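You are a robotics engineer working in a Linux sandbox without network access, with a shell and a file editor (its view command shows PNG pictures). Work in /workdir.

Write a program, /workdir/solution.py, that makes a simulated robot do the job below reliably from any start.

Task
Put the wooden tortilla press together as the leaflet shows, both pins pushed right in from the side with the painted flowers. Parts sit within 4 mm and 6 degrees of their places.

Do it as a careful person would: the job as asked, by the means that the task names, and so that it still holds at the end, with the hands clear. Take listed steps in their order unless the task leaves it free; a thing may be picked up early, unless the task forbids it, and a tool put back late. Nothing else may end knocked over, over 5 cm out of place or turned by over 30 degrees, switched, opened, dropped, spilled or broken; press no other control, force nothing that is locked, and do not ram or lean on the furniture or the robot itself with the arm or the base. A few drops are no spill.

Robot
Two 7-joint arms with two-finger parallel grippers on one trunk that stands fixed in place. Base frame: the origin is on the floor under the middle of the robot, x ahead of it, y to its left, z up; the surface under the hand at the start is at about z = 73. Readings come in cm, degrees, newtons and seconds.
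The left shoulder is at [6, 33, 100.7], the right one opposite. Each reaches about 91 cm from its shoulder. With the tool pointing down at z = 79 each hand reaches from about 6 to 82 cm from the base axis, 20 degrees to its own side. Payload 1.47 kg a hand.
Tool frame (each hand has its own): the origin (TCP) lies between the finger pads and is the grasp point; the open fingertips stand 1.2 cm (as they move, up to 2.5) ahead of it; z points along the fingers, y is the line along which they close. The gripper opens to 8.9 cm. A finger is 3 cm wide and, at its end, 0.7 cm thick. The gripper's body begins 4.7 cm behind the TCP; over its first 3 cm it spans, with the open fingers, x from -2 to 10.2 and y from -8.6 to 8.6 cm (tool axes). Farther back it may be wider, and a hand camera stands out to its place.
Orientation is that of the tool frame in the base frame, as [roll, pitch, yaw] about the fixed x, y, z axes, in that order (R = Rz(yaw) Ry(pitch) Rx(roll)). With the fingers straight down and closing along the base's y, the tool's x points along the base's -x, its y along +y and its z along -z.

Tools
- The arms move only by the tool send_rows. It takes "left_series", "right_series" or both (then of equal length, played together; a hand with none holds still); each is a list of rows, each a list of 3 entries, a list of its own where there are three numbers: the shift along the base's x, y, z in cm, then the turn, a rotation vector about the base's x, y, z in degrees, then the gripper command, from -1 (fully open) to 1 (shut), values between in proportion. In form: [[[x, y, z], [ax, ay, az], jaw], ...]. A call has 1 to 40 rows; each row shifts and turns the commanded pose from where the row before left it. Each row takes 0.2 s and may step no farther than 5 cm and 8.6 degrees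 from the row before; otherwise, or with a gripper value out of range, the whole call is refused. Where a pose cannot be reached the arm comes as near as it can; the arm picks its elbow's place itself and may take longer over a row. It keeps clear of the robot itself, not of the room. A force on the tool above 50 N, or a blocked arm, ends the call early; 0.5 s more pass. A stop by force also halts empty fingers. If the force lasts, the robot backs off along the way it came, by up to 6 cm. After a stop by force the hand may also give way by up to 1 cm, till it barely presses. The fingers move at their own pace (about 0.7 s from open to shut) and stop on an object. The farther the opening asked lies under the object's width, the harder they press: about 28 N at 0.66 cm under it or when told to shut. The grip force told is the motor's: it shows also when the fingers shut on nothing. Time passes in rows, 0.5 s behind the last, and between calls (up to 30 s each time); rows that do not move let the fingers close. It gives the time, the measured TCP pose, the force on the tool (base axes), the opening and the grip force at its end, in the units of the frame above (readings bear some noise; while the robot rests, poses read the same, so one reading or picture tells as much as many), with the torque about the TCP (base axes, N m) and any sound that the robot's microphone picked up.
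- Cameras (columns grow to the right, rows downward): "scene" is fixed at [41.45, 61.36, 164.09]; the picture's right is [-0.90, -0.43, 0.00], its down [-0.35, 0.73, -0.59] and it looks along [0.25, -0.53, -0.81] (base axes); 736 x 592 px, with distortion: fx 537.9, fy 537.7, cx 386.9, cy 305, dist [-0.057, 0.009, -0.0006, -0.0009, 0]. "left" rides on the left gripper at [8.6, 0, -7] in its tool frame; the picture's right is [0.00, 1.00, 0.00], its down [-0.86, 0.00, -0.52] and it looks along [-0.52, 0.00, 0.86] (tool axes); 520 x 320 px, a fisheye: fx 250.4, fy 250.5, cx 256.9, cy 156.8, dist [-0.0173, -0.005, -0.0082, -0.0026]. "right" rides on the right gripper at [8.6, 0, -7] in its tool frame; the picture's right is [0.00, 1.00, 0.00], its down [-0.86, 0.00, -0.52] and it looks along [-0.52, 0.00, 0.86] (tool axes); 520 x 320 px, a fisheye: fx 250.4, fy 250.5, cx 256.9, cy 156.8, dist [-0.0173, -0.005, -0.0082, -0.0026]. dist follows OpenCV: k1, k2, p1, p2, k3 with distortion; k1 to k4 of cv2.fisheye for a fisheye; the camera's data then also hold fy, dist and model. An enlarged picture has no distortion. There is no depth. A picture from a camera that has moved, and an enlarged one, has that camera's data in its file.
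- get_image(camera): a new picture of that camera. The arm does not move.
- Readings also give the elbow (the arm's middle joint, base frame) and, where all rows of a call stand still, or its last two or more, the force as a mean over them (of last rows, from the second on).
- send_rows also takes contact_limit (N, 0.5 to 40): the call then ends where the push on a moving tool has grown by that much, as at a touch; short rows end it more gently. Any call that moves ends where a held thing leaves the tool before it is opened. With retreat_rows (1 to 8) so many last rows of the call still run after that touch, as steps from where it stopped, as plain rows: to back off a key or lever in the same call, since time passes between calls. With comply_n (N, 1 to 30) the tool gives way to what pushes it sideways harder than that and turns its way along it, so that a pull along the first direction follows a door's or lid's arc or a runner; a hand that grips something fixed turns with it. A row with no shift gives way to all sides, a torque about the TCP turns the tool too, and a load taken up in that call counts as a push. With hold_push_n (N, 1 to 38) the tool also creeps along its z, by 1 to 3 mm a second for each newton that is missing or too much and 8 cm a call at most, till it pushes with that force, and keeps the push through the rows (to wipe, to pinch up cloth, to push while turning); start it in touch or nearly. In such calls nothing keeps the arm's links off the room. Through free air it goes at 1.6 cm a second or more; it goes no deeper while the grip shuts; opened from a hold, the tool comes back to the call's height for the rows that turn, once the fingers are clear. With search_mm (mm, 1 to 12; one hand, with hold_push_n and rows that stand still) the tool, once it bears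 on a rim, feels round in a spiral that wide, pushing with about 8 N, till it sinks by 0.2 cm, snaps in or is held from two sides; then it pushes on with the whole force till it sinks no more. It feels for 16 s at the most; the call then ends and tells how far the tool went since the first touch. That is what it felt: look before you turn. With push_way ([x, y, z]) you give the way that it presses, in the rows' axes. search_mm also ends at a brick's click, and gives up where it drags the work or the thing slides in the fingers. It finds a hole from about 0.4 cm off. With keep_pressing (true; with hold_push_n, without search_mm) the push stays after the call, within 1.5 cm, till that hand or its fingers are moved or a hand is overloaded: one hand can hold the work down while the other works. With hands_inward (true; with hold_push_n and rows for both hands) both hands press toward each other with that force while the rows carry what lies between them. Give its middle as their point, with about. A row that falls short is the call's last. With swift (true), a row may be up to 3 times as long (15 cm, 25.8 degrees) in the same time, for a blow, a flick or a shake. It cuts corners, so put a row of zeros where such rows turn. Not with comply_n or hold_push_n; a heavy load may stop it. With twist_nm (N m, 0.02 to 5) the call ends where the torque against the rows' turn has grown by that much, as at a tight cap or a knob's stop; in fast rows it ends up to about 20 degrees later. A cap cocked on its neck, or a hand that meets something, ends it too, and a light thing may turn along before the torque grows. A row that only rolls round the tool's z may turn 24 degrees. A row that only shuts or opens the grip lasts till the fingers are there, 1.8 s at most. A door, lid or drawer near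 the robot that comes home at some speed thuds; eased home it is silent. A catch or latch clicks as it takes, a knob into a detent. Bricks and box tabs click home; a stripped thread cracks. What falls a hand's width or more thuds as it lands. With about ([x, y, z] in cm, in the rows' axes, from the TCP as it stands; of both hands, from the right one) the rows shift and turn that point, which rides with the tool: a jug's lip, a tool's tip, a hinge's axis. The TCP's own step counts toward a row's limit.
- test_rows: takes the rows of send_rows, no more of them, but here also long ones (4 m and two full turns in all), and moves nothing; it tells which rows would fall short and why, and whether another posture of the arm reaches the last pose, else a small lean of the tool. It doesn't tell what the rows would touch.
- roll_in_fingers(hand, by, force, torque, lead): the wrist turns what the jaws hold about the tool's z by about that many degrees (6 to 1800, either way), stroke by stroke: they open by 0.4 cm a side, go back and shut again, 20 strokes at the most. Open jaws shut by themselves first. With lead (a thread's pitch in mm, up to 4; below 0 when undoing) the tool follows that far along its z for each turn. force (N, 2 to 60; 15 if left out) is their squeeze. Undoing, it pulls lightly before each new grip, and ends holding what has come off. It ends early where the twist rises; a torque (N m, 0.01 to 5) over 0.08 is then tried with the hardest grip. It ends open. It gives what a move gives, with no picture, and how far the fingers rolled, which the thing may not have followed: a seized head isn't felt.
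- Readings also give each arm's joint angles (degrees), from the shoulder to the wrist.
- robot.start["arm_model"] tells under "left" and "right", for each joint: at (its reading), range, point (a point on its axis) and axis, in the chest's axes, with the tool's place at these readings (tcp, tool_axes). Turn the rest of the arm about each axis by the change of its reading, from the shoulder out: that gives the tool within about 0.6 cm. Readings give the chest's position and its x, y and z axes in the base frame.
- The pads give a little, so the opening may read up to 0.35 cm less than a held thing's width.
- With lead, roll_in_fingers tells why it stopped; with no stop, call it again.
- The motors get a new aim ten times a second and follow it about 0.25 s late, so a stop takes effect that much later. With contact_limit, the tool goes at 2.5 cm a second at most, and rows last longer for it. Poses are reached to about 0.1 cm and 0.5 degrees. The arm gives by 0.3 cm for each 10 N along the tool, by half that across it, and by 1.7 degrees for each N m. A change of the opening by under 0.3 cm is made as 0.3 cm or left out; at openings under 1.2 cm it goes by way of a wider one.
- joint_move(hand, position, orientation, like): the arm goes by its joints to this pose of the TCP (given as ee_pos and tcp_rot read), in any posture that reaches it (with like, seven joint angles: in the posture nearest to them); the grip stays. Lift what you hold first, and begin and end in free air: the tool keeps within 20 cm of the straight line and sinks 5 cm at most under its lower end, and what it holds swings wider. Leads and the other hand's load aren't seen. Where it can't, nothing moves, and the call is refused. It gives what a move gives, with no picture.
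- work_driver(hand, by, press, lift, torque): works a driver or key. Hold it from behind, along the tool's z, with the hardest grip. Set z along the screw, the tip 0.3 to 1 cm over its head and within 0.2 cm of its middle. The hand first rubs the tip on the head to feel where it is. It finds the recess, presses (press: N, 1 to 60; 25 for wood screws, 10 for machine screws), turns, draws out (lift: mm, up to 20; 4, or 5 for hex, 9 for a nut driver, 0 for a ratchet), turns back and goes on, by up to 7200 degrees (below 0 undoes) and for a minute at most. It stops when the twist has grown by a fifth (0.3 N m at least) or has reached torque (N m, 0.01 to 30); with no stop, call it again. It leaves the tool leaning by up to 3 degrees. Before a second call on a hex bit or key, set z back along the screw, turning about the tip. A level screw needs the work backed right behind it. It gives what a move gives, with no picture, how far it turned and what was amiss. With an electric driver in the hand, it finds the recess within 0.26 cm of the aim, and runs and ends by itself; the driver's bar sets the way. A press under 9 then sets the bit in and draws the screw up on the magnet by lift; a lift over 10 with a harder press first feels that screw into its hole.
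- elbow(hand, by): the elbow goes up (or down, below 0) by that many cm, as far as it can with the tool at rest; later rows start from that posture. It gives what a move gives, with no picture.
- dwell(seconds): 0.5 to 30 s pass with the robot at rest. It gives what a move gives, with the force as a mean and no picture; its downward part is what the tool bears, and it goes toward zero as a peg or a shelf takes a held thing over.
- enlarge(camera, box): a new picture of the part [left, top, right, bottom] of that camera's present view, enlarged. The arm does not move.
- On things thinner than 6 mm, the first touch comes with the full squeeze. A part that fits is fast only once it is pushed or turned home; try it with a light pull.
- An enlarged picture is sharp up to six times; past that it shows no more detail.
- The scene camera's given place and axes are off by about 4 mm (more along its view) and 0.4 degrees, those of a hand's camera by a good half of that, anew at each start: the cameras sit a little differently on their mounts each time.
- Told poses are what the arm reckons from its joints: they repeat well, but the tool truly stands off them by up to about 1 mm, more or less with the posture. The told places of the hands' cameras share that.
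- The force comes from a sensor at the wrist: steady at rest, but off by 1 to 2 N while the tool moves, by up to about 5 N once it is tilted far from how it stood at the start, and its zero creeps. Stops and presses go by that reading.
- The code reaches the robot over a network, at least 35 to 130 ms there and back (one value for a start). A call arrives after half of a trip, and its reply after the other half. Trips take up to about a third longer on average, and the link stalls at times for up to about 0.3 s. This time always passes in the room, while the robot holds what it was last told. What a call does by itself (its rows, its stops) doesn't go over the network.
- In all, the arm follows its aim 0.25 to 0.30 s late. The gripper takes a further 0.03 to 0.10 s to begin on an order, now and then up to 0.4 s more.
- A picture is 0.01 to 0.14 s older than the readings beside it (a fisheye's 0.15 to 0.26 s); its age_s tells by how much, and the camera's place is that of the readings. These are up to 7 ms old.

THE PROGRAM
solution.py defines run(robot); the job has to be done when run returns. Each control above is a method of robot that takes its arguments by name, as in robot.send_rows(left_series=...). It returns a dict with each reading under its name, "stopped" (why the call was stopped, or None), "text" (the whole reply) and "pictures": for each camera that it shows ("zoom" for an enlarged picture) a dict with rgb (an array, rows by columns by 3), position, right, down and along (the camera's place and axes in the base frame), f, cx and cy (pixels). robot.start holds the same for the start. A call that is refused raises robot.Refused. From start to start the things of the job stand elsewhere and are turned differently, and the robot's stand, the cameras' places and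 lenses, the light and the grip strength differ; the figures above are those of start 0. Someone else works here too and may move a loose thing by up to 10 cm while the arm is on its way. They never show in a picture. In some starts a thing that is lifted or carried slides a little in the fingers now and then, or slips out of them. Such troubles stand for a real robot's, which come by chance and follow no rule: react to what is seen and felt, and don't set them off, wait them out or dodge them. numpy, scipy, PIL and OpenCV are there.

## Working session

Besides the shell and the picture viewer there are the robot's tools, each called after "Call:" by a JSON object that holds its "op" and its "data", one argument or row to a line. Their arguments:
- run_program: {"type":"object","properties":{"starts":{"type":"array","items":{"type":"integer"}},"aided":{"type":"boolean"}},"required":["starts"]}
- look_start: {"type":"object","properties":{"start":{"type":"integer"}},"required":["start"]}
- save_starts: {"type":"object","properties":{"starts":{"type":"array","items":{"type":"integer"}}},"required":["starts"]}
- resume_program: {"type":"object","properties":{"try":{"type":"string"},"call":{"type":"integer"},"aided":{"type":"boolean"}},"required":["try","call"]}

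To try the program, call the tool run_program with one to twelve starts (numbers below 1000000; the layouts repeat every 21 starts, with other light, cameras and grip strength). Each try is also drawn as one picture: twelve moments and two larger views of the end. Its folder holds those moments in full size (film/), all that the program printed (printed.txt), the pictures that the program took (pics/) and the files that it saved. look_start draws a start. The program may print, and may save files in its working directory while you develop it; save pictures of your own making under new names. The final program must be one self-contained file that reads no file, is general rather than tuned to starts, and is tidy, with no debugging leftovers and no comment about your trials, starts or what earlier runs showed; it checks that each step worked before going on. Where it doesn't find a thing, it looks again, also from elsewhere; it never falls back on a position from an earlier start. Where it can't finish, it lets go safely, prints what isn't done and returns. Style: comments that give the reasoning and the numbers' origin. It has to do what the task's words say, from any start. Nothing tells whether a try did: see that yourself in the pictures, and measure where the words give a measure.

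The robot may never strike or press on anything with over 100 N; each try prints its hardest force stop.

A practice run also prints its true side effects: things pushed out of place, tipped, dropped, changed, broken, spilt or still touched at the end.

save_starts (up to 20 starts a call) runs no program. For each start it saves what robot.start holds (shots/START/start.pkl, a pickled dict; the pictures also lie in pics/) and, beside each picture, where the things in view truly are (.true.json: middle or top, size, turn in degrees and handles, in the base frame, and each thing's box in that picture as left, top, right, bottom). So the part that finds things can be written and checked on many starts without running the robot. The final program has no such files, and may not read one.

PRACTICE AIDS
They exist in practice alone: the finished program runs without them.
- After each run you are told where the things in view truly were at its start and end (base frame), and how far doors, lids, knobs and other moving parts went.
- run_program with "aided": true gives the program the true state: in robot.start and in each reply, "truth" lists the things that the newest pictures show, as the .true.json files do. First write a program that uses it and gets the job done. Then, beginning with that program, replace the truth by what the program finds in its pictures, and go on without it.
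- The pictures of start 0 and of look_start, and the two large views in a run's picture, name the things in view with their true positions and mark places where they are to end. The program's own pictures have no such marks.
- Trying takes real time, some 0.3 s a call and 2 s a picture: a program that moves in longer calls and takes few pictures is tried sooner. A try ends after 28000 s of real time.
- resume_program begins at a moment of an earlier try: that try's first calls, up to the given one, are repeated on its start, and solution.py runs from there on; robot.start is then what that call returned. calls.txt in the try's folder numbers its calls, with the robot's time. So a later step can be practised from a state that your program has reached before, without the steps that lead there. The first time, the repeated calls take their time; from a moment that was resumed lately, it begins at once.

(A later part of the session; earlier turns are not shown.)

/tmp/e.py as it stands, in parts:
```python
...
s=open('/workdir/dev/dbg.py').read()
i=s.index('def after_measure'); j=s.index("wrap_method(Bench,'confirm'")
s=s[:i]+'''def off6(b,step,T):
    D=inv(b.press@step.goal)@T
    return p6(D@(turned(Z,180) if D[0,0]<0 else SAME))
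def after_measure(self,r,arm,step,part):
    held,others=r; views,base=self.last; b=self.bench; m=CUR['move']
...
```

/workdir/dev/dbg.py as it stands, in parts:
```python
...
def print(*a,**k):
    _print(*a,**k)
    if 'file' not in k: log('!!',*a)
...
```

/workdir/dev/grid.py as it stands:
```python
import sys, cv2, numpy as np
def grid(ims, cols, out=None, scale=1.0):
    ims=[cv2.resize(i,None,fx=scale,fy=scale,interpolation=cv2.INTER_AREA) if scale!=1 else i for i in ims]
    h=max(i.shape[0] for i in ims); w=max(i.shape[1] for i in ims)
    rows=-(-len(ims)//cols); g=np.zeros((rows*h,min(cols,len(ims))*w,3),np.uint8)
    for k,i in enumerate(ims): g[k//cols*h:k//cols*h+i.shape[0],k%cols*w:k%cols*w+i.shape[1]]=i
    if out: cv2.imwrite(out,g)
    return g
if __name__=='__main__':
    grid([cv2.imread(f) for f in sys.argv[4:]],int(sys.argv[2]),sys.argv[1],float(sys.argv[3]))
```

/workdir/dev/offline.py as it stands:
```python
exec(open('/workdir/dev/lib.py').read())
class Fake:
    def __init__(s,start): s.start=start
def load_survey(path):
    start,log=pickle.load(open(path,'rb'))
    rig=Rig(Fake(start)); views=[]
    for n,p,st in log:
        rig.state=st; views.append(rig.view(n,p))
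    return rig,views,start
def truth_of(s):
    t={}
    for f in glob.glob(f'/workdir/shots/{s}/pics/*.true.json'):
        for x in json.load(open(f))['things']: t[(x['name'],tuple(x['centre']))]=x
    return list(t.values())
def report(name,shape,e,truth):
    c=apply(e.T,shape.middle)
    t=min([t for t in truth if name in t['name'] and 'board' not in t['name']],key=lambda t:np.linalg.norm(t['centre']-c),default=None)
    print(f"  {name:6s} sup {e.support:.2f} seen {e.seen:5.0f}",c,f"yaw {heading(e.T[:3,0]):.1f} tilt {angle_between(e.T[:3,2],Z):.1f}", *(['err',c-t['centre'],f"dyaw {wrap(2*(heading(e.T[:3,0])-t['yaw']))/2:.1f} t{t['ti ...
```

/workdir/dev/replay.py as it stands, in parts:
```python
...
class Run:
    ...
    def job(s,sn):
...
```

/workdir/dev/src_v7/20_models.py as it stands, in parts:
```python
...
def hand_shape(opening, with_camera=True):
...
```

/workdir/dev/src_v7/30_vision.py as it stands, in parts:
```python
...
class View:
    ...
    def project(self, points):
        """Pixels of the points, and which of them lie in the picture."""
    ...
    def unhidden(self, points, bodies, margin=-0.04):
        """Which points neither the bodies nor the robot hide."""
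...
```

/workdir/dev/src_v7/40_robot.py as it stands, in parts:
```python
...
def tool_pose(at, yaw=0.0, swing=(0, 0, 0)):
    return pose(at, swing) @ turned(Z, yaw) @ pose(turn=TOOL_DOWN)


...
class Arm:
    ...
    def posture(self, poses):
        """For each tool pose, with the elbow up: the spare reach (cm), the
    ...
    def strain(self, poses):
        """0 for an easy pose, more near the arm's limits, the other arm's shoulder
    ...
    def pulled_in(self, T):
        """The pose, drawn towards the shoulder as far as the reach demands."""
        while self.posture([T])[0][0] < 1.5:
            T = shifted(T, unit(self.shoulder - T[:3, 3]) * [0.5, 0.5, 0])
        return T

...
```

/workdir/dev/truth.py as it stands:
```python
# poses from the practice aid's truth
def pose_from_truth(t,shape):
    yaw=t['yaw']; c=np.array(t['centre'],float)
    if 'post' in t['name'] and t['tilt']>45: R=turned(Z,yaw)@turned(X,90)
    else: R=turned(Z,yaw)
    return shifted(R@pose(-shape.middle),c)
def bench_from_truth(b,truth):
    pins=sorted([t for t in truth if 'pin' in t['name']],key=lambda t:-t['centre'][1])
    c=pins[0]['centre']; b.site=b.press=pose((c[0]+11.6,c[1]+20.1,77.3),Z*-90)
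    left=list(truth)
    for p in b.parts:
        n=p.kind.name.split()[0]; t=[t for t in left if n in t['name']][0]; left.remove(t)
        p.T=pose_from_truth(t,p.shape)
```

```bash
cd /workdir && grep -n "#48[0-9] \|#49[0-9] \|#50[0-9] \|#51[0-9] " runs/024_start8/log.txt | cut -c1-260; ls runs/024_start8 | head -20; ls runs/024_start8/film
```

```text
341:   #481 t757 send_rows r n20 {} at [34.61 -0.31 79.32] F [-0.6  0.1 -0.6] M [ 0.   -0.08 -0.01] w 3.01 J [ 51  11  -2 136   1  33 -12]  
343:   #484 t758 send_rows r n2 {} at [34.6  -0.49 78.36] F [-0.5  0.  -0.6] M [ 0.02 -0.06 -0.01] w 3.01 J [ 51  12  -2 136   1  32 -12]  
344:   #485 t761 send_rows r n20 {'contact_limit': 4} at [34.68 -0.48 75.89] F [-0.5  0.1  0. ] M [ 0.05 -0.09 -0.01] w 3.01 J [ 50  16  -2 137   2  27 -13] STOP stopped in row 13 (right hand): the force on the tool changed by as much as was asked; the command
345:   #486 t762 send_rows r n1 {} at [34.68 -0.48 75.88] F [-0.6  0.  -0.3] M [ 0.01 -0.07 -0.02] w 4.29 J [ 50  16  -2 137   2  27 -13]  
346:   #487 t764 send_rows r n6 {} at [34.69 -0.48 82.95] F [-0.6  0.  -0.7] M [ 0.01 -0.06 -0.02] w 4.29 J [ 50   6  -1 135   1  39 -12]  
348:   #489 t774 send_rows r n40 {} at [ 31.06 -48.02 102.88] F [-0.3  0.1 -0.4] M [ 0.04 -0.04 -0.05] w 4.29 J [ -9 -41 -41 142  16  78  78]  
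349:   #490 t775 send_rows r n2 {} at [ 31.06 -47.98 102.88] F [-0.4  0.1 -0.3] M [ 0.04 -0.04 -0.05] w 4.29 J [ -9 -41 -41 142  16  77  78]  
350:   #491 t776 elbow r n0 {'hand': 'right', 'by': 25} at [ 31.08 -47.93 102.89] F [-0.2 -0.1 -0.3] M [ 0.06 -0.03 -0.02] w 4.29 J [-50 -29  -9 140  34  88  60]  right hand out of reach, approached as far as the arm can: row 1
351:   #492 t778 send_rows r n1 {} at [ 31.07 -47.94 102.89] F [-0.4  0.  -0.2] M [ 0.04 -0.05 -0.05] w 8.88 J [-50 -29  -9 140  34  88  60]  
352:   #494 t787 send_rows l n40 {} at [ 36.81   7.36 103.02] F [ 0.9  0.5 -0.3] M [-0.09  0.13 -0.06] w 4.29 J [-65  75 115 129 -34  72 -35]  
353:   #495 t789 send_rows l n11 {} at [37.23  4.24 83.12] F [1.1 0.4 0. ] M [-0.05  0.13 -0.07] w 4.24 J [-59  83  86 135 -56  56 -56]  
354:   #496 t792 elbow l n0 {'hand': 'left', 'by': 25} at [37.3   4.32 83.14] F [ 1.1  0.3 -0.1] M [-0.05  0.14 -0.07] w 4.29 J [ -33   17   60  137   39   44 -124]  
357:   #499 t793 send_rows l n2 {} at [37.19  4.27 82.1 ] F [1.  0.3 0. ] M [-0.05  0.12 -0.06] w 4.24 J [ -31   19   58  137   37   42 -123]  
358:   #500 t796 send_rows l n5 {'contact_limit': 6.0} at [37.29  4.34 76.2 ] F [1.1 0.5 0.2] M [-0.05  0.12 -0.06] w 4.24 J [ -25   31   52  137   32   32 -125]  
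359:   #501 t797 send_rows l n1 {} at [37.28  4.35 76.2 ] F [0.9 0.5 0.2] M [-0.06  0.11 -0.04] w 0.0 J [ -25   31   52  137   32   32 -125]  
360:   #502 t798 send_rows l n1 {} at [37.28  4.35 76.2 ] F [1.  0.3 0.1] M [-0.04  0.12 -0.06] w 4.32 J [ -25   31   52  137   32   32 -125]  
361:   #503 t800 send_rows l n6 {} at [37.35  4.39 83.16] F [ 0.8  0.3 -0.1] M [-0.06  0.12 -0.06] w 4.32 J [ -33   17   60  137   38   44 -124]  
363:   #505 t809 send_rows l n40 {} at [ 32.18  39.75 103.01] F [ 0.4  0.6 -0.1] M [-0.09  0.04 -0.04] w 4.32 J [-85 -44  28 142  47 105  11]  
364:   #506 t812 send_rows l n11 {} at [ 31.02  48.   103.02] F [-0.1  0.7 -0.1] M [-0.09 -0.01 -0.03] w 4.32 J [-101  -34   31  137   46  104   45]  
365:   #507 t813 elbow l n0 {'hand': 'left', 'by': 25} at [ 31.03  48.02 103.05] F [0.2 0.8 0.2] M [-0.09  0.03 -0.05] w 4.32 J [-94 -32  26 137  45 101  47]  left hand out of reach, approached as far as the arm can: row 1
366:   #508 t814 send_rows l n1 {} at [ 31.03  48.02 103.05] F [0.1 0.9 0.1] M [-0.1   0.02 -0.05] w 8.88 J [-95 -32  26 137  45 101  47]  
367:   #510 t822 send_rows l n40 {} at [ 38.92  26.55 103.09] F [-0.1  0.9 -0.3] M [-0.15 -0.02 -0.01] w 8.88 J [ -32  -39   30  136   25   76 -121]  
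368:   #511 t825 send_rows l n11 {} at [ 40.4   22.13 101.9 ] F [-0.2  0.7  0.1] M [-0.11 -0.03  0.02] w 8.88 J [ -23  -28   34  130   16   74 -154]  
369:   #512 t826 elbow l n0 {'hand': 'left', 'by': 25} at [ 40.39  22.14 101.9 ] F [-0.2  0.5 -0.1] M [-0.09 -0.03  0.  ] w 8.88 J [ -13  -26   26  130   11   73 -149]  left hand out of reach, approached as far as the arm can: row 1
370:   #515 t829 send_rows l n9 {} at [55.6  14.14 98.86] F [-0.3  0.7 -0.2] M [-0.11 -0.04  0.01] w 8.88 J [ -10   13   34  100   -7   70 -126]  
371:   #518 t832 send_rows l n12 {} at [69.47 35.24 99.88] F [-0.3  0.6 -0.1] M [-0.11 -0.04  0.  ] w 8.88 J [ -17   36   24   64  -14   82 -142]  
calls.txt
d001_conf.jpg
d002_conf.jpg
d003_surv.jpg
d004_conf.jpg
d005_load.jpg
d006_conf.jpg
d007_conf.jpg
d008_surv.jpg
d009_conf.jpg
d010_load.jpg
d011_meas.jpg
d012_meas.jpg
d013_meas.jpg
d014_meas.jpg
d015_meas.jpg
d016_conf.jpg
d017_load.jpg
d018_load.jpg
d019_conf.jpg
00_0s.png
01_56s.png
02_130s.png
03_203s.png
04_295s.png
05_406s.png
06_570s.png
07_694s.png
08_792s.png
09_932s.png
10_1089s.png
11_1189s.png
```

```bash
cd /workdir && sed -n 347,362p runs/024_start8/log.txt | cut -c1-220 | grep -v "#"; cd runs/024_start8; ls | grep -v conf | tail -20; python3 -c "
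import cv2,numpy as np,glob
a=cv2.imread('film/08_792s.png'); b=cv2.imread('film/09_932s.png'); print(a.shape)
cv2.imwrite('/workdir/dev/o.png',np.hstack([a,b]))"; ls d05*
```

```text
== near tall post: tall post left cost 7.3 w3.0 from [36.4   2.76 73.91] to [51.2  -8.22 82.53] stopover tilt 40
  confirm d059_conf.jpg ta:0.98/43 le:0.95/70
  close [36.35  2.71 73.91] up [-0.  1.  0.] sup 0.97 moved [ 0.02 -0.   -0.07  0.   -0.33 -0.  ] err [-0.11  0.08  0.01]
!! Trying again: the fingers didn't get hold of the tall post.
d050_load.jpg
d051_meas.jpg
d052_meas.jpg
d053_meas.jpg
d054_meas.jpg
d055_meas.jpg
d057_load.jpg
d058_load.jpg
d062_surv.jpg
d065_surv.jpg
d068_surv.jpg
d071_surv.jpg
d074_surv.jpg
film
film.png
log.txt
pics
printed.txt
snaps.pkl
solution.py
(400, 640, 3)
d050_load.jpg
d051_meas.jpg
d052_meas.jpg
d053_meas.jpg
d054_meas.jpg
d055_meas.jpg
d056_conf.jpg
d057_load.jpg
d058_load.jpg
d059_conf.jpg
```

View /workdir/dev/o.png

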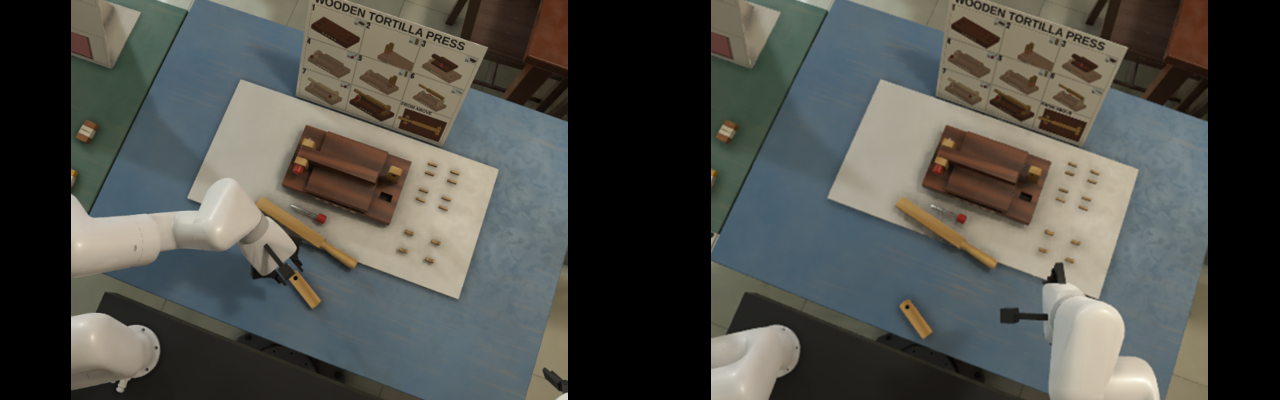

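```bash
cd /workdir && cat dev/sv.py; cat dev/es.py; cat dev/replay.py | head -70
```

```text
# sv.py run survey_index x y : crops of the survey's views round a place
exec(open('/workdir/dev/replay.py').read())
def crops(name,k,at,n=4):
    R=Run(name); sn=[s for s in R.snaps if s['kind']=='survey'][k]; j,_=R.job(sn); V=R.views(j,sn); out=[]
    for v in V:
        u,ok=v.project(np.array([at],float))
        if ok[0]:
            d=np.linalg.norm(v.T[:3,3]-at); r=int(v.f[0]*11/d)
            im=np.pad(v.picture['rgb'][:,:,::-1],((r,r),(r,r),(0,0)))[int(u[0,1]):int(u[0,1])+2*r,int(u[0,0]):int(u[0,0])+2*r]
            out.append((-r,cv2.resize(im,(360,360),interpolation=cv2.INTER_CUBIC)))
    return np.hstack([im for _,im in sorted(out,key=lambda o:o[0])[:n]])
if __name__=='__main__':
    a=sys.argv[1:]
    cv2.imwrite('/tmp/sv.png',np.vstack([crops(a[i],int(a[i+1]),(float(a[i+2]),float(a[i+3]),75)) for i in range(0,len(a),4)]))
# es.py RUN k [k...] : replays surveys (1-based), prints what is found; -v lists the fits
exec(open('/workdir/dev/replay.py').read())
R=Run(sys.argv[1]); S=[s for s in R.snaps if s['kind']=='survey']; verbose='-v' in sys.argv
def last_fit(p): return next((e for _,ts in FITS[::-1] for e in ts if e.shape is p.shape and gap(e.T,p.T,p.shape.middle)[0]<.7),Estimate(SAME,0,0))
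if verbose:
    _fits=fits
    def fits(views,shape,poses,*a,**k):
        r=_fits(views,shape,poses,*a,**k)
        for e in r[:5]: print('    fit r%.0f'%shape.radius,apply(e.T,shape.middle),'up',e.T[2,:3],'yaw %.0f sup %.2f seen %.0f'%(heading(e.T[:3,0]),e.support,e.seen),b.site is not None and b.at_rest(shape,e.T))
        print('    --',len(poses)); return r
for k in [int(a) for a in sys.argv[2:] if a!='-v'] or range(2,len(S)+1):
    sn=S[k-1]; j,_=R.job(sn); b=j.bench; V=R.views(j,sn); t0=time.time(); was=[p.T for p in b.parts]
    b.understand(V); o=f'{sys.argv[1]} survey {k} {time.time()-t0:.0f}s:'
    for p,w in zip(b.parts,was):
        if p.T is None: o+=f' {p.kind.name} LOST;'
        elif w is None or gap(w,p.T)[0]>.3: o+=f" {p.kind.name} {apply(p.T,p.shape.middle).round(1)} up{p.T[2,:3]} sup {last_fit(p).support:.2f} err{terr(sn['truth'],p,p.T).round(1)}{' IN' if p.step else ''};"
    print(o,flush=True)
# offline replay of snapshots recorded by dbg.py
exec(open('/workdir/dev/lib.py').read())
FITS=[]
_fit=fit
def fit(views,targets,*a,**k):
    _fit(views,targets,*a,**k); FITS.append([views,targets]); del FITS[:-400]
    if len(FITS)>1: FITS[-2][0]=None
class Run:
    def __init__(s,name):
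        s.dir='/workdir/runs/'+name; s.snaps,s.pics,s.start,sp=pickle.load(open(s.dir+'/snaps.pkl','rb'))
        s.files=[f for f in sorted(glob.glob(s.dir+'/pics/*.png'),key=lambda f:int(f.split('/')[-1].split('_')[0])) if not f.split('/')[-1].startswith('000')]
        s.start['pictures']={n:{**p,'rgb':cv2.imread(f'{s.dir}/pics/000_{n}.png')[:,:,::-1].copy()} for n,p in sp.items()}
        assert len(s.files)==len(s.pics),(len(s.files),len(s.pics))
    def pic(s,k): return {**s.pics[k],'rgb':cv2.imread(s.files[k])[:,:,::-1].copy()}
    def get_image(s,**k): s.k+=1; return {'pictures':{s.pics[s.k-1]['key']:s.pic(s.k-1)}}
    def enlarge(s,**k):
        if s.old and s.k==s.k0+3: return {'pictures':{'zoom':s.pic(s.k0)}}
        return s.get_image()
    def job(s,sn):
        j=Job(s); b=j.bench; s.k=s.k0=sn['npic']; s.old='/017_' in s.dir; j.rig.state=sn['state']; b.site,b.press=sn['site'],sn['press']; b.changed=False; j.left=0
        for p,(T,st) in zip(b.parts,sn['parts']): p.T=T; p.step=None if st is None else STEPS[st]
        for n,(w,x) in sn['cams'].items(): c=j.rig.cameras[n]; c.white=w; c.mount.move(x)
        for a,(l,g) in zip(j.rig.arms,sn['arms']): a.load=None if l is None else b.parts[l]; a.grip=g
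        m=None
        if sn['move']:
            p,a,T,w,to,st,o=sn['move']; m=Move(0,b.parts[p],getattr(j.rig,a),Grasp(T,w),to,None if st is None else STEPS[st]); m.origin=o
        return j,m
    def views(s,j,sn):
        out=[]
        for k,st in sn['views']: j.rig.state=st; out.append(j.rig.view(s.pics[k]['key'],s.pic(k)))
        return out
def p6(T): return np.r_[T[:3,3],rotvec(T)]
def off6(b,step,T):
    D=inv(b.press@step.goal)@T
    return p6(D@(turned(Z,180) if D[0,0]<0 else SAME))
def terr(truth,part,T):
    c=apply(T,part.shape.middle); n=part.kind.name.split()[0]
    return min([c-t['centre'] for t in truth if n in t['name']]+[np.full(3,99.)],key=np.linalg.norm)
```

```bash
cd /workdir && cat dev/lib.py; cat > dev/cov.py <<'E'
# cov.py : how many survey views see each spot of the table
exec(open('/workdir/dev/replay.py').read())
R=Run('024_start8'); S=[s for s in R.snaps if s['kind']=='survey']; sn=S[0]; j,_=R.job(sn); rig=j.rig
xs,ys=np.arange(16,104,4),np.arange(60,-61,-6)
P=np.array([(x,y,74.) for x in xs for y in ys])
def count(stations):
    n=np.zeros(len(P))
    for arm in rig.arms:
        for (x,y,z),yaw in stations:
            T=arm.pulled_in(tool_pose((x,y*arm.side,z),yaw*arm.side))
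            v=copy.copy(rig.wide[arm.name]); v.told=T@rig.lens[arm.name]; v.robot_bodies=[(hand_shape(8.9,False),T)]
            ok=v.project(P)[1]&v.unhidden(P,[])&(np.linalg.norm(P-v.T[:3,3],axis=1)<55)
            n+=ok
            if arm.side>0: print((x,y,z),yaw,T[:3,3].round(0),'strain %.1f'%arm.strain(np.array([T]))[0],np.round(arm.posture([T]),0).ravel())
    print('    ',' '.join('%3d'%y for y in ys))
    for x,row in zip(xs,n.reshape(len(xs),-1)): print('%3d '%x,' '.join('%3d'%c for c in row))
for st in sys.argv[1:]: count(eval(st))
E
export OMP_NUM_THREADS=1 OPENBLAS_NUM_THREADS=1; python3 dev/cov.py SURVEY; python3 - <<'E'
import cv2,glob
f=sorted(glob.glob('/workdir/runs/024_start8/pics/*scene.png'))
print(f[-3:])
E
```

```text
import glob, pickle, json, sys, time
sys.path.insert(0,'/workdir/dev')
from grid import grid
for f in sorted(glob.glob('/workdir/dev/src/*.py')): exec(compile(open(f).read(),f,'exec'))
np.set_printoptions(precision=2,suppress=True,linewidth=170)
def draw(view,bodies,hide=None,scale=1,col=(0,255,0),im=None):
    if im is None: im=cv2.resize(view.picture['rgb'][:,:,::-1],None,fx=scale,fy=scale,interpolation=cv2.INTER_CUBIC)
    for shape,T in bodies:
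        if len(shape.points):
            e=Edges(view,loose(shape,T,1,1),bodies if hide is None else hide,0.05)
            if not e.count: continue
            good=((np.abs(e.misses()[0])<np.hypot(0.05*e.scale,.9)[:,None])*e.weight).max(1)>.15
            for u,g in zip(e.pixels,good): cv2.circle(im,(int((u[0]+.5)*scale),int((u[1]+.5)*scale)),1 if scale>1 else 0,col if g else (255,0,255),-1)
        else:
            for h in shape.hulls:
                for k,sx in enumerate(h.simplices):
                    for j,nb in enumerate(h.neighbors[k]):
                        if nb>k and h.equations[k,:3]@h.equations[nb,:3]<.99:
                            a,b=h.points[np.delete(sx,j)]; u,ok=view.project(apply(T,np.linspace(a,b,40)))
                            for p in u[ok]: im[int(p[1]*scale),int(p[0]*scale)]=(255,255,0)
    return im
def tool_of(r,h): return pose(r[h+'_ee_pos'],Rotation.from_euler('xyz',r[h+'_tcp_rot'],degrees=True).as_matrix())
(37, 22, 100) 15 [ 37.  22. 100.] strain 0.0 [  30.   70. -145.]
(52, 14, 97) 20 [52. 14. 97.] strain 0.0 [  18.   65. -138.]
(66, 35, 98) 25 [66. 35. 98.] strain 0.0 [   8.   74. -157.]
(65, 11, 97) 85 [65. 11. 97.] strain 0.0 [  6.  76. -75.]
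(66, 42, 98) 255 [66. 42. 98.] strain 0.0 [ 7. 74. 66.]
      60  54  48  42  36  30  24  18  12   6   0  -6 -12 -18 -24 -30 -36 -42 -48 -54 -60
 16    0   0   1   1   0   0   0   0   0   0   0   0   0   0   0   0   0   1   1   0   0
 20    1   1   1   1   1   0   0   0   0   0   0   0   0   0   0   0   1   1   1   1   1
 24    1   2   2   2   1   1   1   1   1   0   0   0   1   1   1   1   1   2   2   2   1
 28    1   2   2   2   2   3   2   2   2   1   0   1   2   2   2   3   2   2   2   2   1
 32    2   2   2   3   3   4   3   2   3   3   2   3   3   2   3   4   3   3   2   2   2
 36    2   3   3   3   4   4   3   2   3   3   4   3   3   2   3   4   4   3   3   3   2
 40    2   3   3   3   4   4   3   4   3   3   4   3   3   4   3   4   4   3   3   3   2
 44    3   4   3   3   3   4   3   5   5   4   4   4   5   5   3   4   3   3   3   4   3
 48    2   4   4   3   3   3   4   5   6   5   6   5   6   5   4   3   3   3   4   4   2
 52    1   4   3   5   4   4   4   5   6   5   5   5   6   5   4   4   4   5   3   4   1
 56    1   3   3   5   5   4   4   5   6   5   4   5   6   5   4   4   5   5   3   3   1
 60    1   3   4   5   5   5   6   5   5   6   4   6   5   5   6   5   5   5   4   3   1
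 64    1   2   4   5   4   5   6   6   6   6   4   6   6   6   6   5   4   4   4   2   1
 68    1   1   3   3   5   5   6   6   5   5   6   5   5   6   6   5   5   3   3   1   1
 72    1   1   2   3   4   4   6   6   5   5   6   5   5   6   6   4   4   3   2   1   1
 76    0   1   2   3   4   4   4   5   4   4   6   3   4   5   4   4   4   3   2   1   0
 80    0   1   2   3   4   4   4   3   4   3   6   3   4   3   4   4   4   3   2   1   0
 84    1   1   2   3   2   3   4   4   4   4   4   4   3   4   4   3   2   3   2   1   1
 88    1   1   2   2   2   2   4   4   4   3   4   3   4   4   4   2   2   2   2   1   1
 92    1   1   2   2   2   3   3   3   3   3   2   3   3   3   3   3   2   2   2   1   1
 96    0   1   2   2   2   2   2   3   2   1   2   1   2   3   2   2   2   2   2   1   0
100    0   0   1   2   2   2   2   3   1   1   2   1   1   3   2   2   2   2   1   0   0
['/workdir/runs/024_start8/pics/672_scene.png', '/workdir/runs/024_start8/pics/714_scene.png', '/workdir/runs/024_start8/pics/757_scene.png']
```

```bash
cd /workdir && export OMP_NUM_THREADS=1 OPENBLAS_NUM_THREADS=1; python3 dev/cov.py "SURVEY+[((44,16,99),170),((35,32,99),250)]" | head -16;  python3 dev/cov.py "SURVEY+[((42,14,99),190),((36,28,99),235)]" | head -16; python3 - <<'E'
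import cv2
a=cv2.imread('/workdir/runs/024_start8/pics/757_scene.png'); cv2.imwrite('/workdir/dev/o.png',a)
E
```

```text
(37, 22, 100) 15 [ 37.  22. 100.] strain 0.0 [  30.   70. -145.]
(52, 14, 97) 20 [52. 14. 97.] strain 0.0 [  18.   65. -138.]
(66, 35, 98) 25 [66. 35. 98.] strain 0.0 [   8.   74. -157.]
(65, 11, 97) 85 [65. 11. 97.] strain 0.0 [  6.  76. -75.]
(66, 42, 98) 255 [66. 42. 98.] strain 0.0 [ 7. 74. 66.]
(44, 16, 99) 170 [44. 16. 99.] strain 0.0 [24. 66. 14.]
(35, 32, 99) 250 [35. 32. 99.] strain 0.0 [33. 71. 72.]
      60  54  48  42  36  30  24  18  12   6   0  -6 -12 -18 -24 -30 -36 -42 -48 -54 -60
 16    0   1   2   2   2   2   2   2   2   3   0   3   2   2   2   2   2   2   2   1   0
 20    1   1   2   2   3   2   2   2   3   3   2   3   3   2   2   2   3   2   2   1   1
 24    1   2   4   3   3   3   3   4   4   3   4   3   4   4   3   3   3   3   4   2   1
 28    1   2   3   4   3   5   4   5   5   4   4   4   5   5   4   5   3   4   3   2   1
 32    2   3   3   5   5   6   6   5   6   6   6   6   6   5   6   6   5   5   3   3   2
 36    2   4   4   5   6   6   6   5   6   6   8   6   6   5   6   6   6   5   4   4   2
 40    2   4   4   5   6   6   6   7   6   6   8   6   6   7   6   6   6   4   4   4   2
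 44    3   5   4   4   5   6   6   8   8   6   6   6   8   8   6   6   5   4   4   5   3
(37, 22, 100) 15 [ 37.  22. 100.] strain 0.0 [  30.   70. -145.]
(52, 14, 97) 20 [52. 14. 97.] strain 0.0 [  18.   65. -138.]
(66, 35, 98) 25 [66. 35. 98.] strain 0.0 [   8.   74. -157.]
(65, 11, 97) 85 [65. 11. 97.] strain 0.0 [  6.  76. -75.]
(66, 42, 98) 255 [66. 42. 98.] strain 0.0 [ 7. 74. 66.]
(42, 14, 99) 190 [42. 14. 99.] strain 0.0 [25. 66. 38.]
(36, 28, 99) 235 [36. 28. 99.] strain 0.0 [33. 70. 64.]
      60  54  48  42  36  30  24  18  12   6   0  -6 -12 -18 -24 -30 -36 -42 -48 -54 -60
 16    0   1   2   3   2   1   2   2   2   3   4   3   2   2   2   1   2   3   2   1   0
 20    1   2   3   3   3   1   2   2   2   3   4   3   2   2   2   1   3   3   3   2   1
 24    1   3   4   4   3   3   3   4   3   4   4   4   3   4   3   3   3   4   4   3   1
 28    1   3   4   4   4   5   4   5   5   5   4   5   5   5   4   5   4   4   4   3   1
 32    2   3   3   5   5   6   6   5   6   7   6   7   6   5   6   6   5   5   3   3   2
 36    2   4   4   5   6   6   6   5   6   6   8   6   6   5   6   6   6   5   4   4   2
 40    2   4   4   4   6   6   6   7   6   6   6   6   6   7   6   6   6   4   4   4   2
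 44    3   4   4   4   5   6   6   8   8   8   8   8   8   8   6   6   4   4   4   4   3
```

View /workdir/dev/o.png

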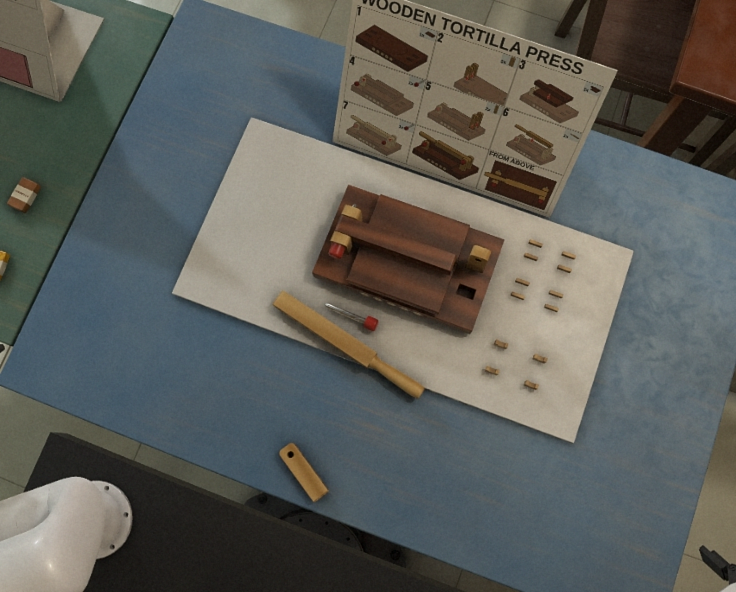

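```bash
cd /workdir && grep -l "moved\|isn't where\|get hold" runs/0*/printed.txt | while read f; do echo "$f: $(grep "moved\|isn't where\|get hold" $f | grep Trying | cut -c14-60 | tr '\n' '|')"; done; cat dev/mc.py; cat dev/t7.py
```

```text
runs/017_start5/printed.txt:  a part has been moved.|
runs/018_start17/printed.txt:  the fingers didn't get hold of the lever.| the fingers didn't get hold of the lever.|
runs/018_start8/printed.txt:  a part has been moved.|
runs/021_start19/printed.txt:  the fingers didn't get hold of the lever.|
runs/024_start12/printed.txt:  a part has been moved.|
runs/024_start8/printed.txt:  a part has been moved.| the fingers didn't get hold of the tall post.|
src=open('/workdir/dev/mc_make.py').read(); exec(src[:src.index("if __name__")])
D=pickle.load(open('/workdir/dev/tmp/drops.pkl','rb'))
def case(n):
    s,k,R=D[n]; b=state(s,k); p=b.parts[k]; p.T=R
    if p.kind is PIN_KIND: p.T=max((R@turned(Y,a) for a in range(360)),key=lambda T:T[2,2])
    if p.kind is LEVER_KIND and R[2,2]<0: p.T=R@turned(X,180)
    b.settle(p)
    # the hard case: its twin is already used up or out of the question
    for q in b.parts[k+1:]:
        if q.kind is p.kind: q.kind=Kind('other',q.shape,q.kind.rests,q.kind.twins,q.kind.grasps)
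    return b,p,STEPS[k]
def trial(n):
    b,p,step=case(n); pl=Planner(b); c=apply(p.T,p.shape.middle); t0=time.time()
    o=f'{n} s{D[n][0]} {step.text[:10]} {apply(inv(b.site),c).round(1)} x{c[0]:.0f} up{p.T[2,:3]}:'; ok=False
    try:
        for _ in range(7):
            m=pl.next_move(step); e=getattr(m,'entry',m.grasp)
            o+=f" {m.part.kind.name[:2]}{'*' if e is not m.grasp else ''}{'' if e.width else 'DRAG'}{'' if m.step else '>'}{m.arm.name[0].upper()}{m.cost-REGRASP:.0f}"
            m.part.T=m.to
            if m.part.kind is LEVER_KIND and .5<abs(m.to[2,1])<.7: m.part.T=max((m.to@turned(X,a) for a in (38,-38)),key=lambda T:abs(T[2,2])); m.part.T[2,3]=b.level([m.to[:3,3]])[0]+1.29; o+='TIP'
            if m.step: ok=True; break
    except Trouble as t: o+=' NO WAY'
    print('ok  ' if ok else 'FAIL',o,f'{time.time()-t0:.0f}s',flush=True)
if __name__=='__main__':
    for n in eval(sys.argv[1]): trial(n)
exec(open('/workdir/dev/offline.py').read()); exec(open('/workdir/dev/truth.py').read())
import os
print({k.name:len(k.grasps) for k in (SHORT,TALL,PLATE_KIND,LEVER_KIND,PIN_KIND)},len(hand_shape(3.1).skin))
for s in map(int,sys.argv[1:]):
    start=pickle.load(open(f'/workdir/shots/{s}/start.pkl','rb'))
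    rig=Rig(Fake(start)); b=Bench(rig); bench_from_truth(b,truth_of(s))
    if s==8:
        for p,T in zip(b.parts,pickle.load(open('/workdir/dev/tmp/found8.pkl','rb'))[1]): p.T=T
    for p in b.parts: b.settle(p)
    pl=Planner(b); o=f'{s}:'; t0=time.time()
    try:
      for step in STEPS:
        for _ in range(6):
            m=pl.next_move(step); A,B=m.part.T@m.grasp.T,m.to@m.grasp.T
            o+=f" {m.part.kind.name[:2]}{'' if m.step else '>(%.0f,%.0f)'%tuple(m.to[:2,3])} {m.arm.name[0].upper()}{m.cost-REGRASP:.1f} w{m.grasp.width:.0f} t{angle_between(A[:3,2],-Z):.0f}/{angle_between(B[:3,2],-Z):.0f};"
            m.part.T=m.to
            if m.step: m.part.step=step; break
    except Trouble as t: o+=f' TROUBLE {t}'
    print(o,f'{time.time()-t0:.0f}s',flush=True)
```

```bash
cd /workdir && for r in 017_start5 018_start8 024_start12 024_start8; do echo "#### $r"; n=$(grep -n "has been moved" runs/$r/log.txt | head -1 | cut -d: -f1); grep -n "^== survey" -A9 runs/$r/log.txt | grep -v "#\|mounts" | awk -F'[-:]' -v n=$n '{print}' | cut -c1-110 > /tmp/a.txt; sed -n "$((n-6)),$((n))p" runs/$r/log.txt | cut -c1-170;  awk -v n=$n '{split($0,a,/[-:]/); if (a[1]<n) {b[NR]=$0} else if (c<9) {print "after", $0; c++}} END{}' /tmp/a.txt; head -9 /tmp/a.txt; done
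```

```text
#### 017_start5
   #204 t341 send_rows l n6 {} at [65.67  2.34 88.96] F [-0.2 -0.7 -0.9] M [ 0.09 -0.03  0.  ] w 4.24 J [ 41  48 -24  63  19  73 109]  
  meas d027 sup 0.72/221 base 0.73 left 0.06 off [ 0.11  0.   -0.01 -0.13 -0.12  0.07] err [-0.14 -0.03  0.1 ] [0.05 0.03 0.13]0.8 [-0.02 -0.03  0.08]0.9
== plate's pin: pin left cost 1.1 w2.3 from [ 51.19 -20.33  75.7 ] to [62.09 11.02 80.76] final tilt 10
   #209 t351 send_rows l n40 {} at [ 49.36 -19.87  89.01] F [ 0.1 -0.8 -0.7] M [ 0.11 -0.01  0.01] w 3.55 J [  40   44   21   70  -25   64 -108]  
   #210 t352 send_rows l n5 {} at [ 48.89 -20.46  84.21] F [-0.1 -0.6 -0.8] M [ 0.09 -0.04  0.02] w 3.55 J [  40   48   21   72  -27   59 -112]  
  confirm d028_conf.jpg [('pi', 0.85, 8), ('ta', 0.91, 23), ('ta', 0.91, 29), ('le', 0.29, 57), ('pi', 0.96, 8)]
!! Trying again: a part has been moved.
after 163:== survey 2 base [65.56 -0.27 77.39] -89.7 d030_surv.jpg
after 164-   pin [ 54.28 -27.33  75.7 ] tilt 0 sup 0.95 err [ 0.18 -0.03  0.1 ]
after 165-   tall post [ 76.68 -32.62  79.08] tilt 0 sup 0.94 err [ 0.08 -0.02  0.08]
after 166-   tall post [ 77.82 -13.68  79.08] tilt 0 sup 0.91 err [0.02 0.02 0.08]
after 167-   lever [42.75  4.   75.09] tilt 2 sup 0.86 err [-0.05 -0.1   0.09]
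after 168-   pin [ 54.26 -20.3   75.7 ] tilt 0 sup 0.96 err [ 0.16 -0.    0.1 ]
after 170-== plate's pin: pin left cost 1.1 w2.3 from [ 51.19 -20.33  75.7 ] to [62.09 11.02 80.76] final tilt 10
after 343:== survey 3 base [66.96 -0.43 77.06] -92.8 d068_surv.jpg
after 344-   pin [ 54.28 -27.22  75.7 ] tilt 0 sup 0.90 err [ 0.18  0.08 -0.  ]
23:== survey 1 base [65.68 -0.23 77.38] -89.8 d002_surv.jpg
24-   short post [ 70.16 -32.44  77.73] tilt 0 sup 0.92 err [ 0.06 -0.04  0.13]
25-   short post [ 67.75 -20.23  77.73] tilt 0 sup 0.84 err [ 0.05 -0.03  0.13]
26-   plate [65.73 26.24 76.38] tilt 0 sup 0.81 err [-0.17 -0.06  0.08]
27-   pin [ 54.28 -27.33  75.7 ] tilt 0 sup 0.96 err [ 0.18 -0.03  0.1 ]
28-   tall post [ 76.68 -32.62  79.08] tilt 0 sup 0.91 err [ 0.08 -0.02  0.08]
29-   tall post [ 77.82 -13.68  79.08] tilt 0 sup 0.91 err [0.02 0.02 0.08]
30-   lever [42.75  4.   75.11] tilt 2 sup 0.90 err [-0.05 -0.1   0.11]
31-   pin [ 54.26 -20.3   75.7 ] tilt 0 sup 0.94 err [ 0.16 -0.    0.1 ]
#### 018_start8
   #102 t188 send_rows r n15 {'contact_limit': 4} at [35.66 -0.91 76.2 ] F [ 0.  -0.4  0.2] M [ 0.01  0.   -0.02] w 3.01 J [   0   29   37  126   15   44 -127] STOP stopp
   #103 t189 send_rows r n1 {} at [35.66 -0.91 76.2 ] F [ 0.  -0.3 -0.2] M [ 0.05  0.02 -0.02] w 4.29 J [   0   29   37  126   15   44 -127]  
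   #104 t190 send_rows r n6 {} at [35.6  -0.97 83.2 ] F [-0.1  0.  -0.4] M [ 0.01  0.02 -0.01] w 4.29 J [  -4   18   40  125   19   55 -127]  
== near short post: short post right cost 7.3 w3.0 from [32.82  0.8  73.89] to [34.68 -0.3  78.91] stopover tilt 40
   #106 t200 send_rows r n40 {} at [31.31  1.92 83.14] F [-0.4  0.1  0. ] M [-0.01 -0.05  0.  ] w 4.29 J [ 46  14  26 130 -54  62 138]  
  confirm d009_conf.jpg sh:0.90/32 pl:0.77/122 pi:1.00/8 ta:LOST ta:0.94/16 le:0.89/115 pi:1.00/8
!! Trying again: a part has been moved.
after 101:== survey 2 base [65.7  -0.15 77.31] -89.6 d011_surv.jpg
after 102-   short post [34.68 -0.27 73.89] tilt 90 sup 0.97 err [ 0.08  0.03 -0.01]
after 103-   plate [67.87 28.81 76.31] tilt 0 sup 0.75 err [-0.13  0.01  0.01]
after 104-   pin [ 54.25 -20.2   75.62] tilt 0 sup 0.87 err [0.15 0.1  0.02]
after 105-   tall post [ 28.67 -23.88  74.49] tilt 90 sup 0.42 err [ 0.07 -0.28 -0.01]
after 106-   tall post [77.75 -3.39 79.01] tilt 0 sup 0.89 err [-0.05  0.11  0.01]
after 107-   lever [47.87  4.1  75.2 ] tilt 0 sup 0.87 err [-0.03  0.   -0.  ]
after 108-   pin [ 54.27 -27.17  75.62] tilt 0 sup 0.87 err [0.17 0.13 0.02]
after 110-== near short post: short post right cost 7.3 w3.0 from [32.82  0.8  73.89] to [34.68 -0.3  78.91] stopove
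20:== survey 1 base [65.67 -0.16 77.31] -89.8 d002_surv.jpg
21-   short post [ 64.53 -21.83  77.66] tilt 0 sup 0.87 err [0.03 0.07 0.06]
22-   short post [ 87.62 -35.05  73.89] tilt 90 sup 0.84 err [ 0.02  0.15 -0.01]
23-   plate [67.87 28.81 76.31] tilt 0 sup 0.73 err [-0.13  0.01  0.01]
24-   pin [ 54.25 -20.2   75.62] tilt 0 sup 0.89 err [0.15 0.1  0.02]
25-   tall post [ 77.2  -32.03  79.01] tilt 0 sup 0.90 err [0.1  0.07 0.01]
26-   tall post [77.75 -3.39 79.01] tilt 0 sup 0.88 err [-0.05  0.11  0.01]
27-   lever [47.87  4.1  75.2 ] tilt 0 sup 0.82 err [-0.03  0.   -0.  ]
28-   pin [ 54.27 -27.17  75.62] tilt 0 sup 0.87 err [0.17 0.13 0.02]
#### 024_start12
  meas d083 sup 0.97/135 base 0.69 free off [ -0.07   0.04   0.02 179.99   0.03  -0.06] err [ 0.06  0.11 -0.02] [-0.03 -0.01  0.02]0.9 [-0.03 -0.01  0.03]1.0
== lever's pin: pin right cost 4.4 w2.3 ASKEW from [46.5   2.33 75.62] to [32.23  3.33 74.19] stopover tilt 15
   #731 t1176 send_rows r n40 {} at [47.72  2.11 91.71] F [-0.4 -0.5 -0.5] M [ 0.08 -0.05 -0.03] w 3.63 J [   3   31   42   91  -10   74 -117]  
   #732 t1178 send_rows r n7 {} at [46.82  2.22 84.4 ] F [-0.7 -0.3 -0.4] M [ 0.05 -0.11 -0.03] w 3.63 J [   2   36   42   98  -14   65 -128]  
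   #733 t1180 elbow r n0 {'hand': 'right', 'by': 25} at [46.92  2.21 84.36] F [-0.4 -0.6 -0.3] M [ 0.08 -0.07 -0.04] w 3.63 J [  17   31   24   98   -1   64 -136]  right 
  confirm d084_conf.jpg pi:LOST
!! Trying again: a part has been moved.
after 555:== survey 7 base [65.77  4.73 77.39] -90.0 d087_surv.jpg
after 556-   pin [41.54  4.42 74.41] tilt 10 sup 0.85 err [0.04 0.12 0.11]
after 558-== lever's pin: pin left cost 0.7 w2.3 from [44.26  3.52 74.9 ] to [62.36 -6.57 83.49] final tilt 5
after 560-  confirm d088_conf.jpg pi:0.91/20
after 561-  close [44.12  3.41 74.76] up [-0.01 -0.17  0.99] sup 0.86 moved [-0.15  0.13 -0.12 -0.08 -0.16  2.32] er
24:== survey 1 base [65.74  4.74 77.39] -90.1 d003_surv.jpg
25-   short post [ 80.12 -21.04  77.74] tilt 0 sup 0.91 err [ 0.02 -0.04  0.14]
26-   short post [ 70.63 -14.63  77.74] tilt 0 sup 0.83 err [ 0.03 -0.03  0.14]
27-   plate [71.82 35.89 76.39] tilt 0 sup 0.82 err [ 0.12 -0.11  0.09]
28-   pin [ 54.23 -15.25  75.7 ] tilt 0 sup 0.83 err [0.13 0.05 0.1 ]
29-   tall post [ 74.31 -27.03  79.09] tilt 0 sup 0.94 err [ 0.01 -0.03  0.09]
30-   tall post [79.28 -8.15 79.09] tilt 0 sup 0.85 err [ 0.08 -0.05  0.09]
31-   lever [47.27 12.05 75.28] tilt 0 sup 0.89 err [ 0.07 -0.05  0.08]
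32-   pin [ 54.21 -22.05  75.7 ] tilt 0 sup 0.82 err [0.11 0.25 0.1 ]
#### 024_start8
   #171 t300 send_rows r n1 {} at [ 34.87 -24.32  76.74] F [ 0.  -0.2 -0.2] M [ 0.03  0.   -0.01] w 4.32 J [ -30    6   32  151   33   44 -146]  
   #172 t302 send_rows r n6 {} at [ 34.89 -24.28  83.76] F [ 0.1 -0.3 -0.3] M [ 0.06  0.02 -0.02] w 4.32 J [ -30   -9   31  149   34   60 -145]  
== near short post: short post right cost 7.3 w3.0 from [ 33.67 -22.42  73.91] to [ 34.71 -12.28  78.93] stopover tilt 40
   #174 t312 send_rows r n40 {} at [ 32.73 -20.73  83.14] F [-0.7  0.   0.1] M [ 0.01 -0.08  0.06] w 4.32 J [-29 -66  90 157  38  52  78]  
   #175 t314 elbow r n0 {'hand': 'right', 'by': 25} at [ 32.75 -20.69  83.15] F [-0.7  0.1  0.1] M [ 0.   -0.08  0.06] w 4.32 J [ -2 -14  52 157 -36  51 134]  right hand 
  confirm d019_conf.jpg sh:0.79/32 pl:0.74/110 pi:0.81/17 ta:LOST ta:0.91/16 le:0.93/68 pi:0.86/16
!! Trying again: a part has been moved.
after 154:== survey 3 base [65.65 -0.15 77.33] -89.7 d022_surv.jpg
after 155-   short post [ 34.76 -24.28  73.91] tilt 90 sup 0.87 err [ 0.06 -0.08  0.01]
after 156-   plate [67.86 28.8  76.33] tilt 0 sup 0.77 err [-0.14  0.    0.03]
after 157-   pin [ 54.25 -27.22  75.64] tilt 0 sup 0.82 err [0.15 0.08 0.04]
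after 158-   tall post [ 70.28 -32.    74.81] tilt 90 sup 0.62 err [0.18 0.   0.01]
after 159-   tall post [77.73 -3.38 79.03] tilt 0 sup 0.86 err [-0.07  0.12  0.03]
after 160-   lever [47.86  4.11 75.22] tilt 180 sup 0.79 err [-0.04  0.01  0.02]
after 161-   pin [ 54.24 -20.23  75.64] tilt 0 sup 0.87 err [0.14 0.07 0.04]
after 163-== near short post: short post right cost 7.3 w3.0 from [ 33.67 -22.42  73.91] to [ 34.71 -12.28  78.93] s
21:== survey 1 base [65.66 -0.16 77.33] -89.8 d003_surv.jpg
22-   short post [ 64.53 -21.84  77.68] tilt 0 sup 0.87 err [0.03 0.06 0.08]
23-   short post [ 87.62 -35.05  73.91] tilt 90 sup 0.84 err [0.02 0.15 0.01]
24-   plate [67.86 28.8  76.33] tilt 0 sup 0.75 err [-0.14  0.    0.03]
25-   pin [ 54.25 -27.22  75.64] tilt 0 sup 0.87 err [0.15 0.08 0.04]
26-   tall post [ 77.2  -32.03  79.03] tilt 0 sup 0.91 err [0.1  0.07 0.03]
27-   tall post [77.73 -3.38 79.03] tilt 0 sup 0.88 err [-0.07  0.12  0.03]
28-   lever [47.86  4.11 75.22] tilt 180 sup 0.81 err [-0.04  0.01  0.02]
29-   pin [ 54.24 -20.23  75.64] tilt 0 sup 0.85 err [0.14 0.07 0.04]
```

```bash
cd /workdir && sed -n 107,125p runs/024_start8/log.txt | cut -c1-230; cd runs/024_start8; python3 -c "
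import cv2,numpy as np,glob
a=[cv2.imread(f) for f in ('d016_conf.jpg','d017_load.jpg','d018_load.jpg')]; w=max(i.shape[1] for i in a)
o=np.vstack([np.pad(i,((0,0),(0,w-i.shape[1]),(0,0))) for i in a[:2]]); print(o.shape)
cv2.imwrite('/workdir/dev/o.png',o)"
```

```text
== near short post: short post right cost 14.3 w4.0 ASKEW from [ 89.76 -35.27  73.91] to [ 33.67 -22.42  73.93] stopover tilt 30
   #152 t266 send_rows l n40 {} at [ 41.34  37.33 102.97] F [ 0.8  0.1 -0.1] M [-0.02  0.09 -0.06] w 4.29 J [-14 -36  -9 146  30  60   3]  
   #153 t270 send_rows l n17 {} at [ 30.89  47.86 102.96] F [ 0.9  0.3 -0.1] M [-0.04  0.09 -0.09] w 4.29 J [-39 -31 -19 140  30  85  64]  
   #154 t272 send_rows l n1 {} at [ 30.89  47.85 102.96] F [ 0.8  0.1 -0.1] M [-0.02  0.09 -0.08] w 8.88 J [-39 -31 -19 140  30  85  64]  
   #156 t278 send_rows r n30 {} at [ 87.07 -35.89  83.36] F [-0.3  0.2  0.2] M [-0.01 -0.03 -0.02] w 5.28 J [-4 62  3 56 -9 33 25]  
  confirm d016_conf.jpg sh:0.93/24 pl:0.74/110 pi:1.00/8 ta:0.97/6 ta:0.93/16 le:0.94/55 pi:1.00/8
  close [ 89.78 -35.13  73.91] up [ 0.  1. -0.] sup 0.96 moved [0.15 0.   0.01 0.   0.35 0.  ] err [0.04 0.29 0.01]
   #159 t280 send_rows r n2 {} at [ 87.05 -35.68  82.4 ] F [-0.3 -0.2  0.1] M [ 0.03 -0.03  0.01] w 5.28 J [-3 63  3 56 -9 32 26]  
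   #160 t283 send_rows r n6 {'contact_limit': 6.0} at [ 87.45 -34.88  76.44] F [-0.3  0.   0. ] M [ 0.   -0.04  0.  ] w 5.28 J [-3 71  3 51 -8 29 26]  
   #161 t285 send_rows r n1 {} at [ 87.47 -34.84  76.64] F [0.5 0.8 2.8] M [-0.05 -0.07 -0.01] w 3.07 J [-2 71  3 51 -9 29 26]  
   #162 t286 send_rows r n4 {} at [ 87.38 -34.95  80.26] F [-0.4 -0.1 -0.2] M [ 0.02 -0.05  0.01] w 3.07 J [-2 66  3 53 -8 31 26]  
  load d017_load.jpg sup 0.81/31 [-0.15 -0.2  -0.09 -0.3   0.74  0.49] err [0.01 0.25 0.3 ]
  picked slip [-0.15 -0.2  -0.09 -0.3   0.74  0.49]
   #166 t295 send_rows r n38 {} at [ 34.95 -24.28  79.93] F [ 0.  -0.3 -0.3] M [ 0.03  0.   -0.01] w 3.07 J [ -31   -1   33  151   34   51 -146]  
  load d018_load.jpg sup 0.76/33 [-0.23 -0.02 -0.05 -0.63  0.94  0.82] err [-0.07 -0.06  0.14]
   #169 t296 send_rows r n2 {} at [ 34.83 -24.25  78.98] F [ 0.1 -0.2 -0.4] M [ 0.04  0.01 -0.01] w 3.07 J [ -31    0   33  151   34   49 -146]  
   #170 t299 send_rows r n19 {'contact_limit': 4} at [ 34.82 -24.24  76.76] F [-0.2 -0.3 -0.2] M [ 0.03 -0.02 -0.03] w 3.07 J [ -30    6   33  151   33   44 -146] STOP stopped in row 11 (right hand): the force on the tool changed 
   #171 t300 send_rows r n1 {} at [ 34.87 -24.32  76.74] F [ 0.  -0.2 -0.2] M [ 0.03  0.   -0.01] w 4.32 J [ -30    6   32  151   33   44 -146]  
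   #172 t302 send_rows r n6 {} at [ 34.89 -24.28  83.76] F [ 0.1 -0.3 -0.3] M [ 0.06  0.02 -0.02] w 4.32 J [ -30   -9   31  149   34   60 -145]  
(1112, 1256, 3)
```

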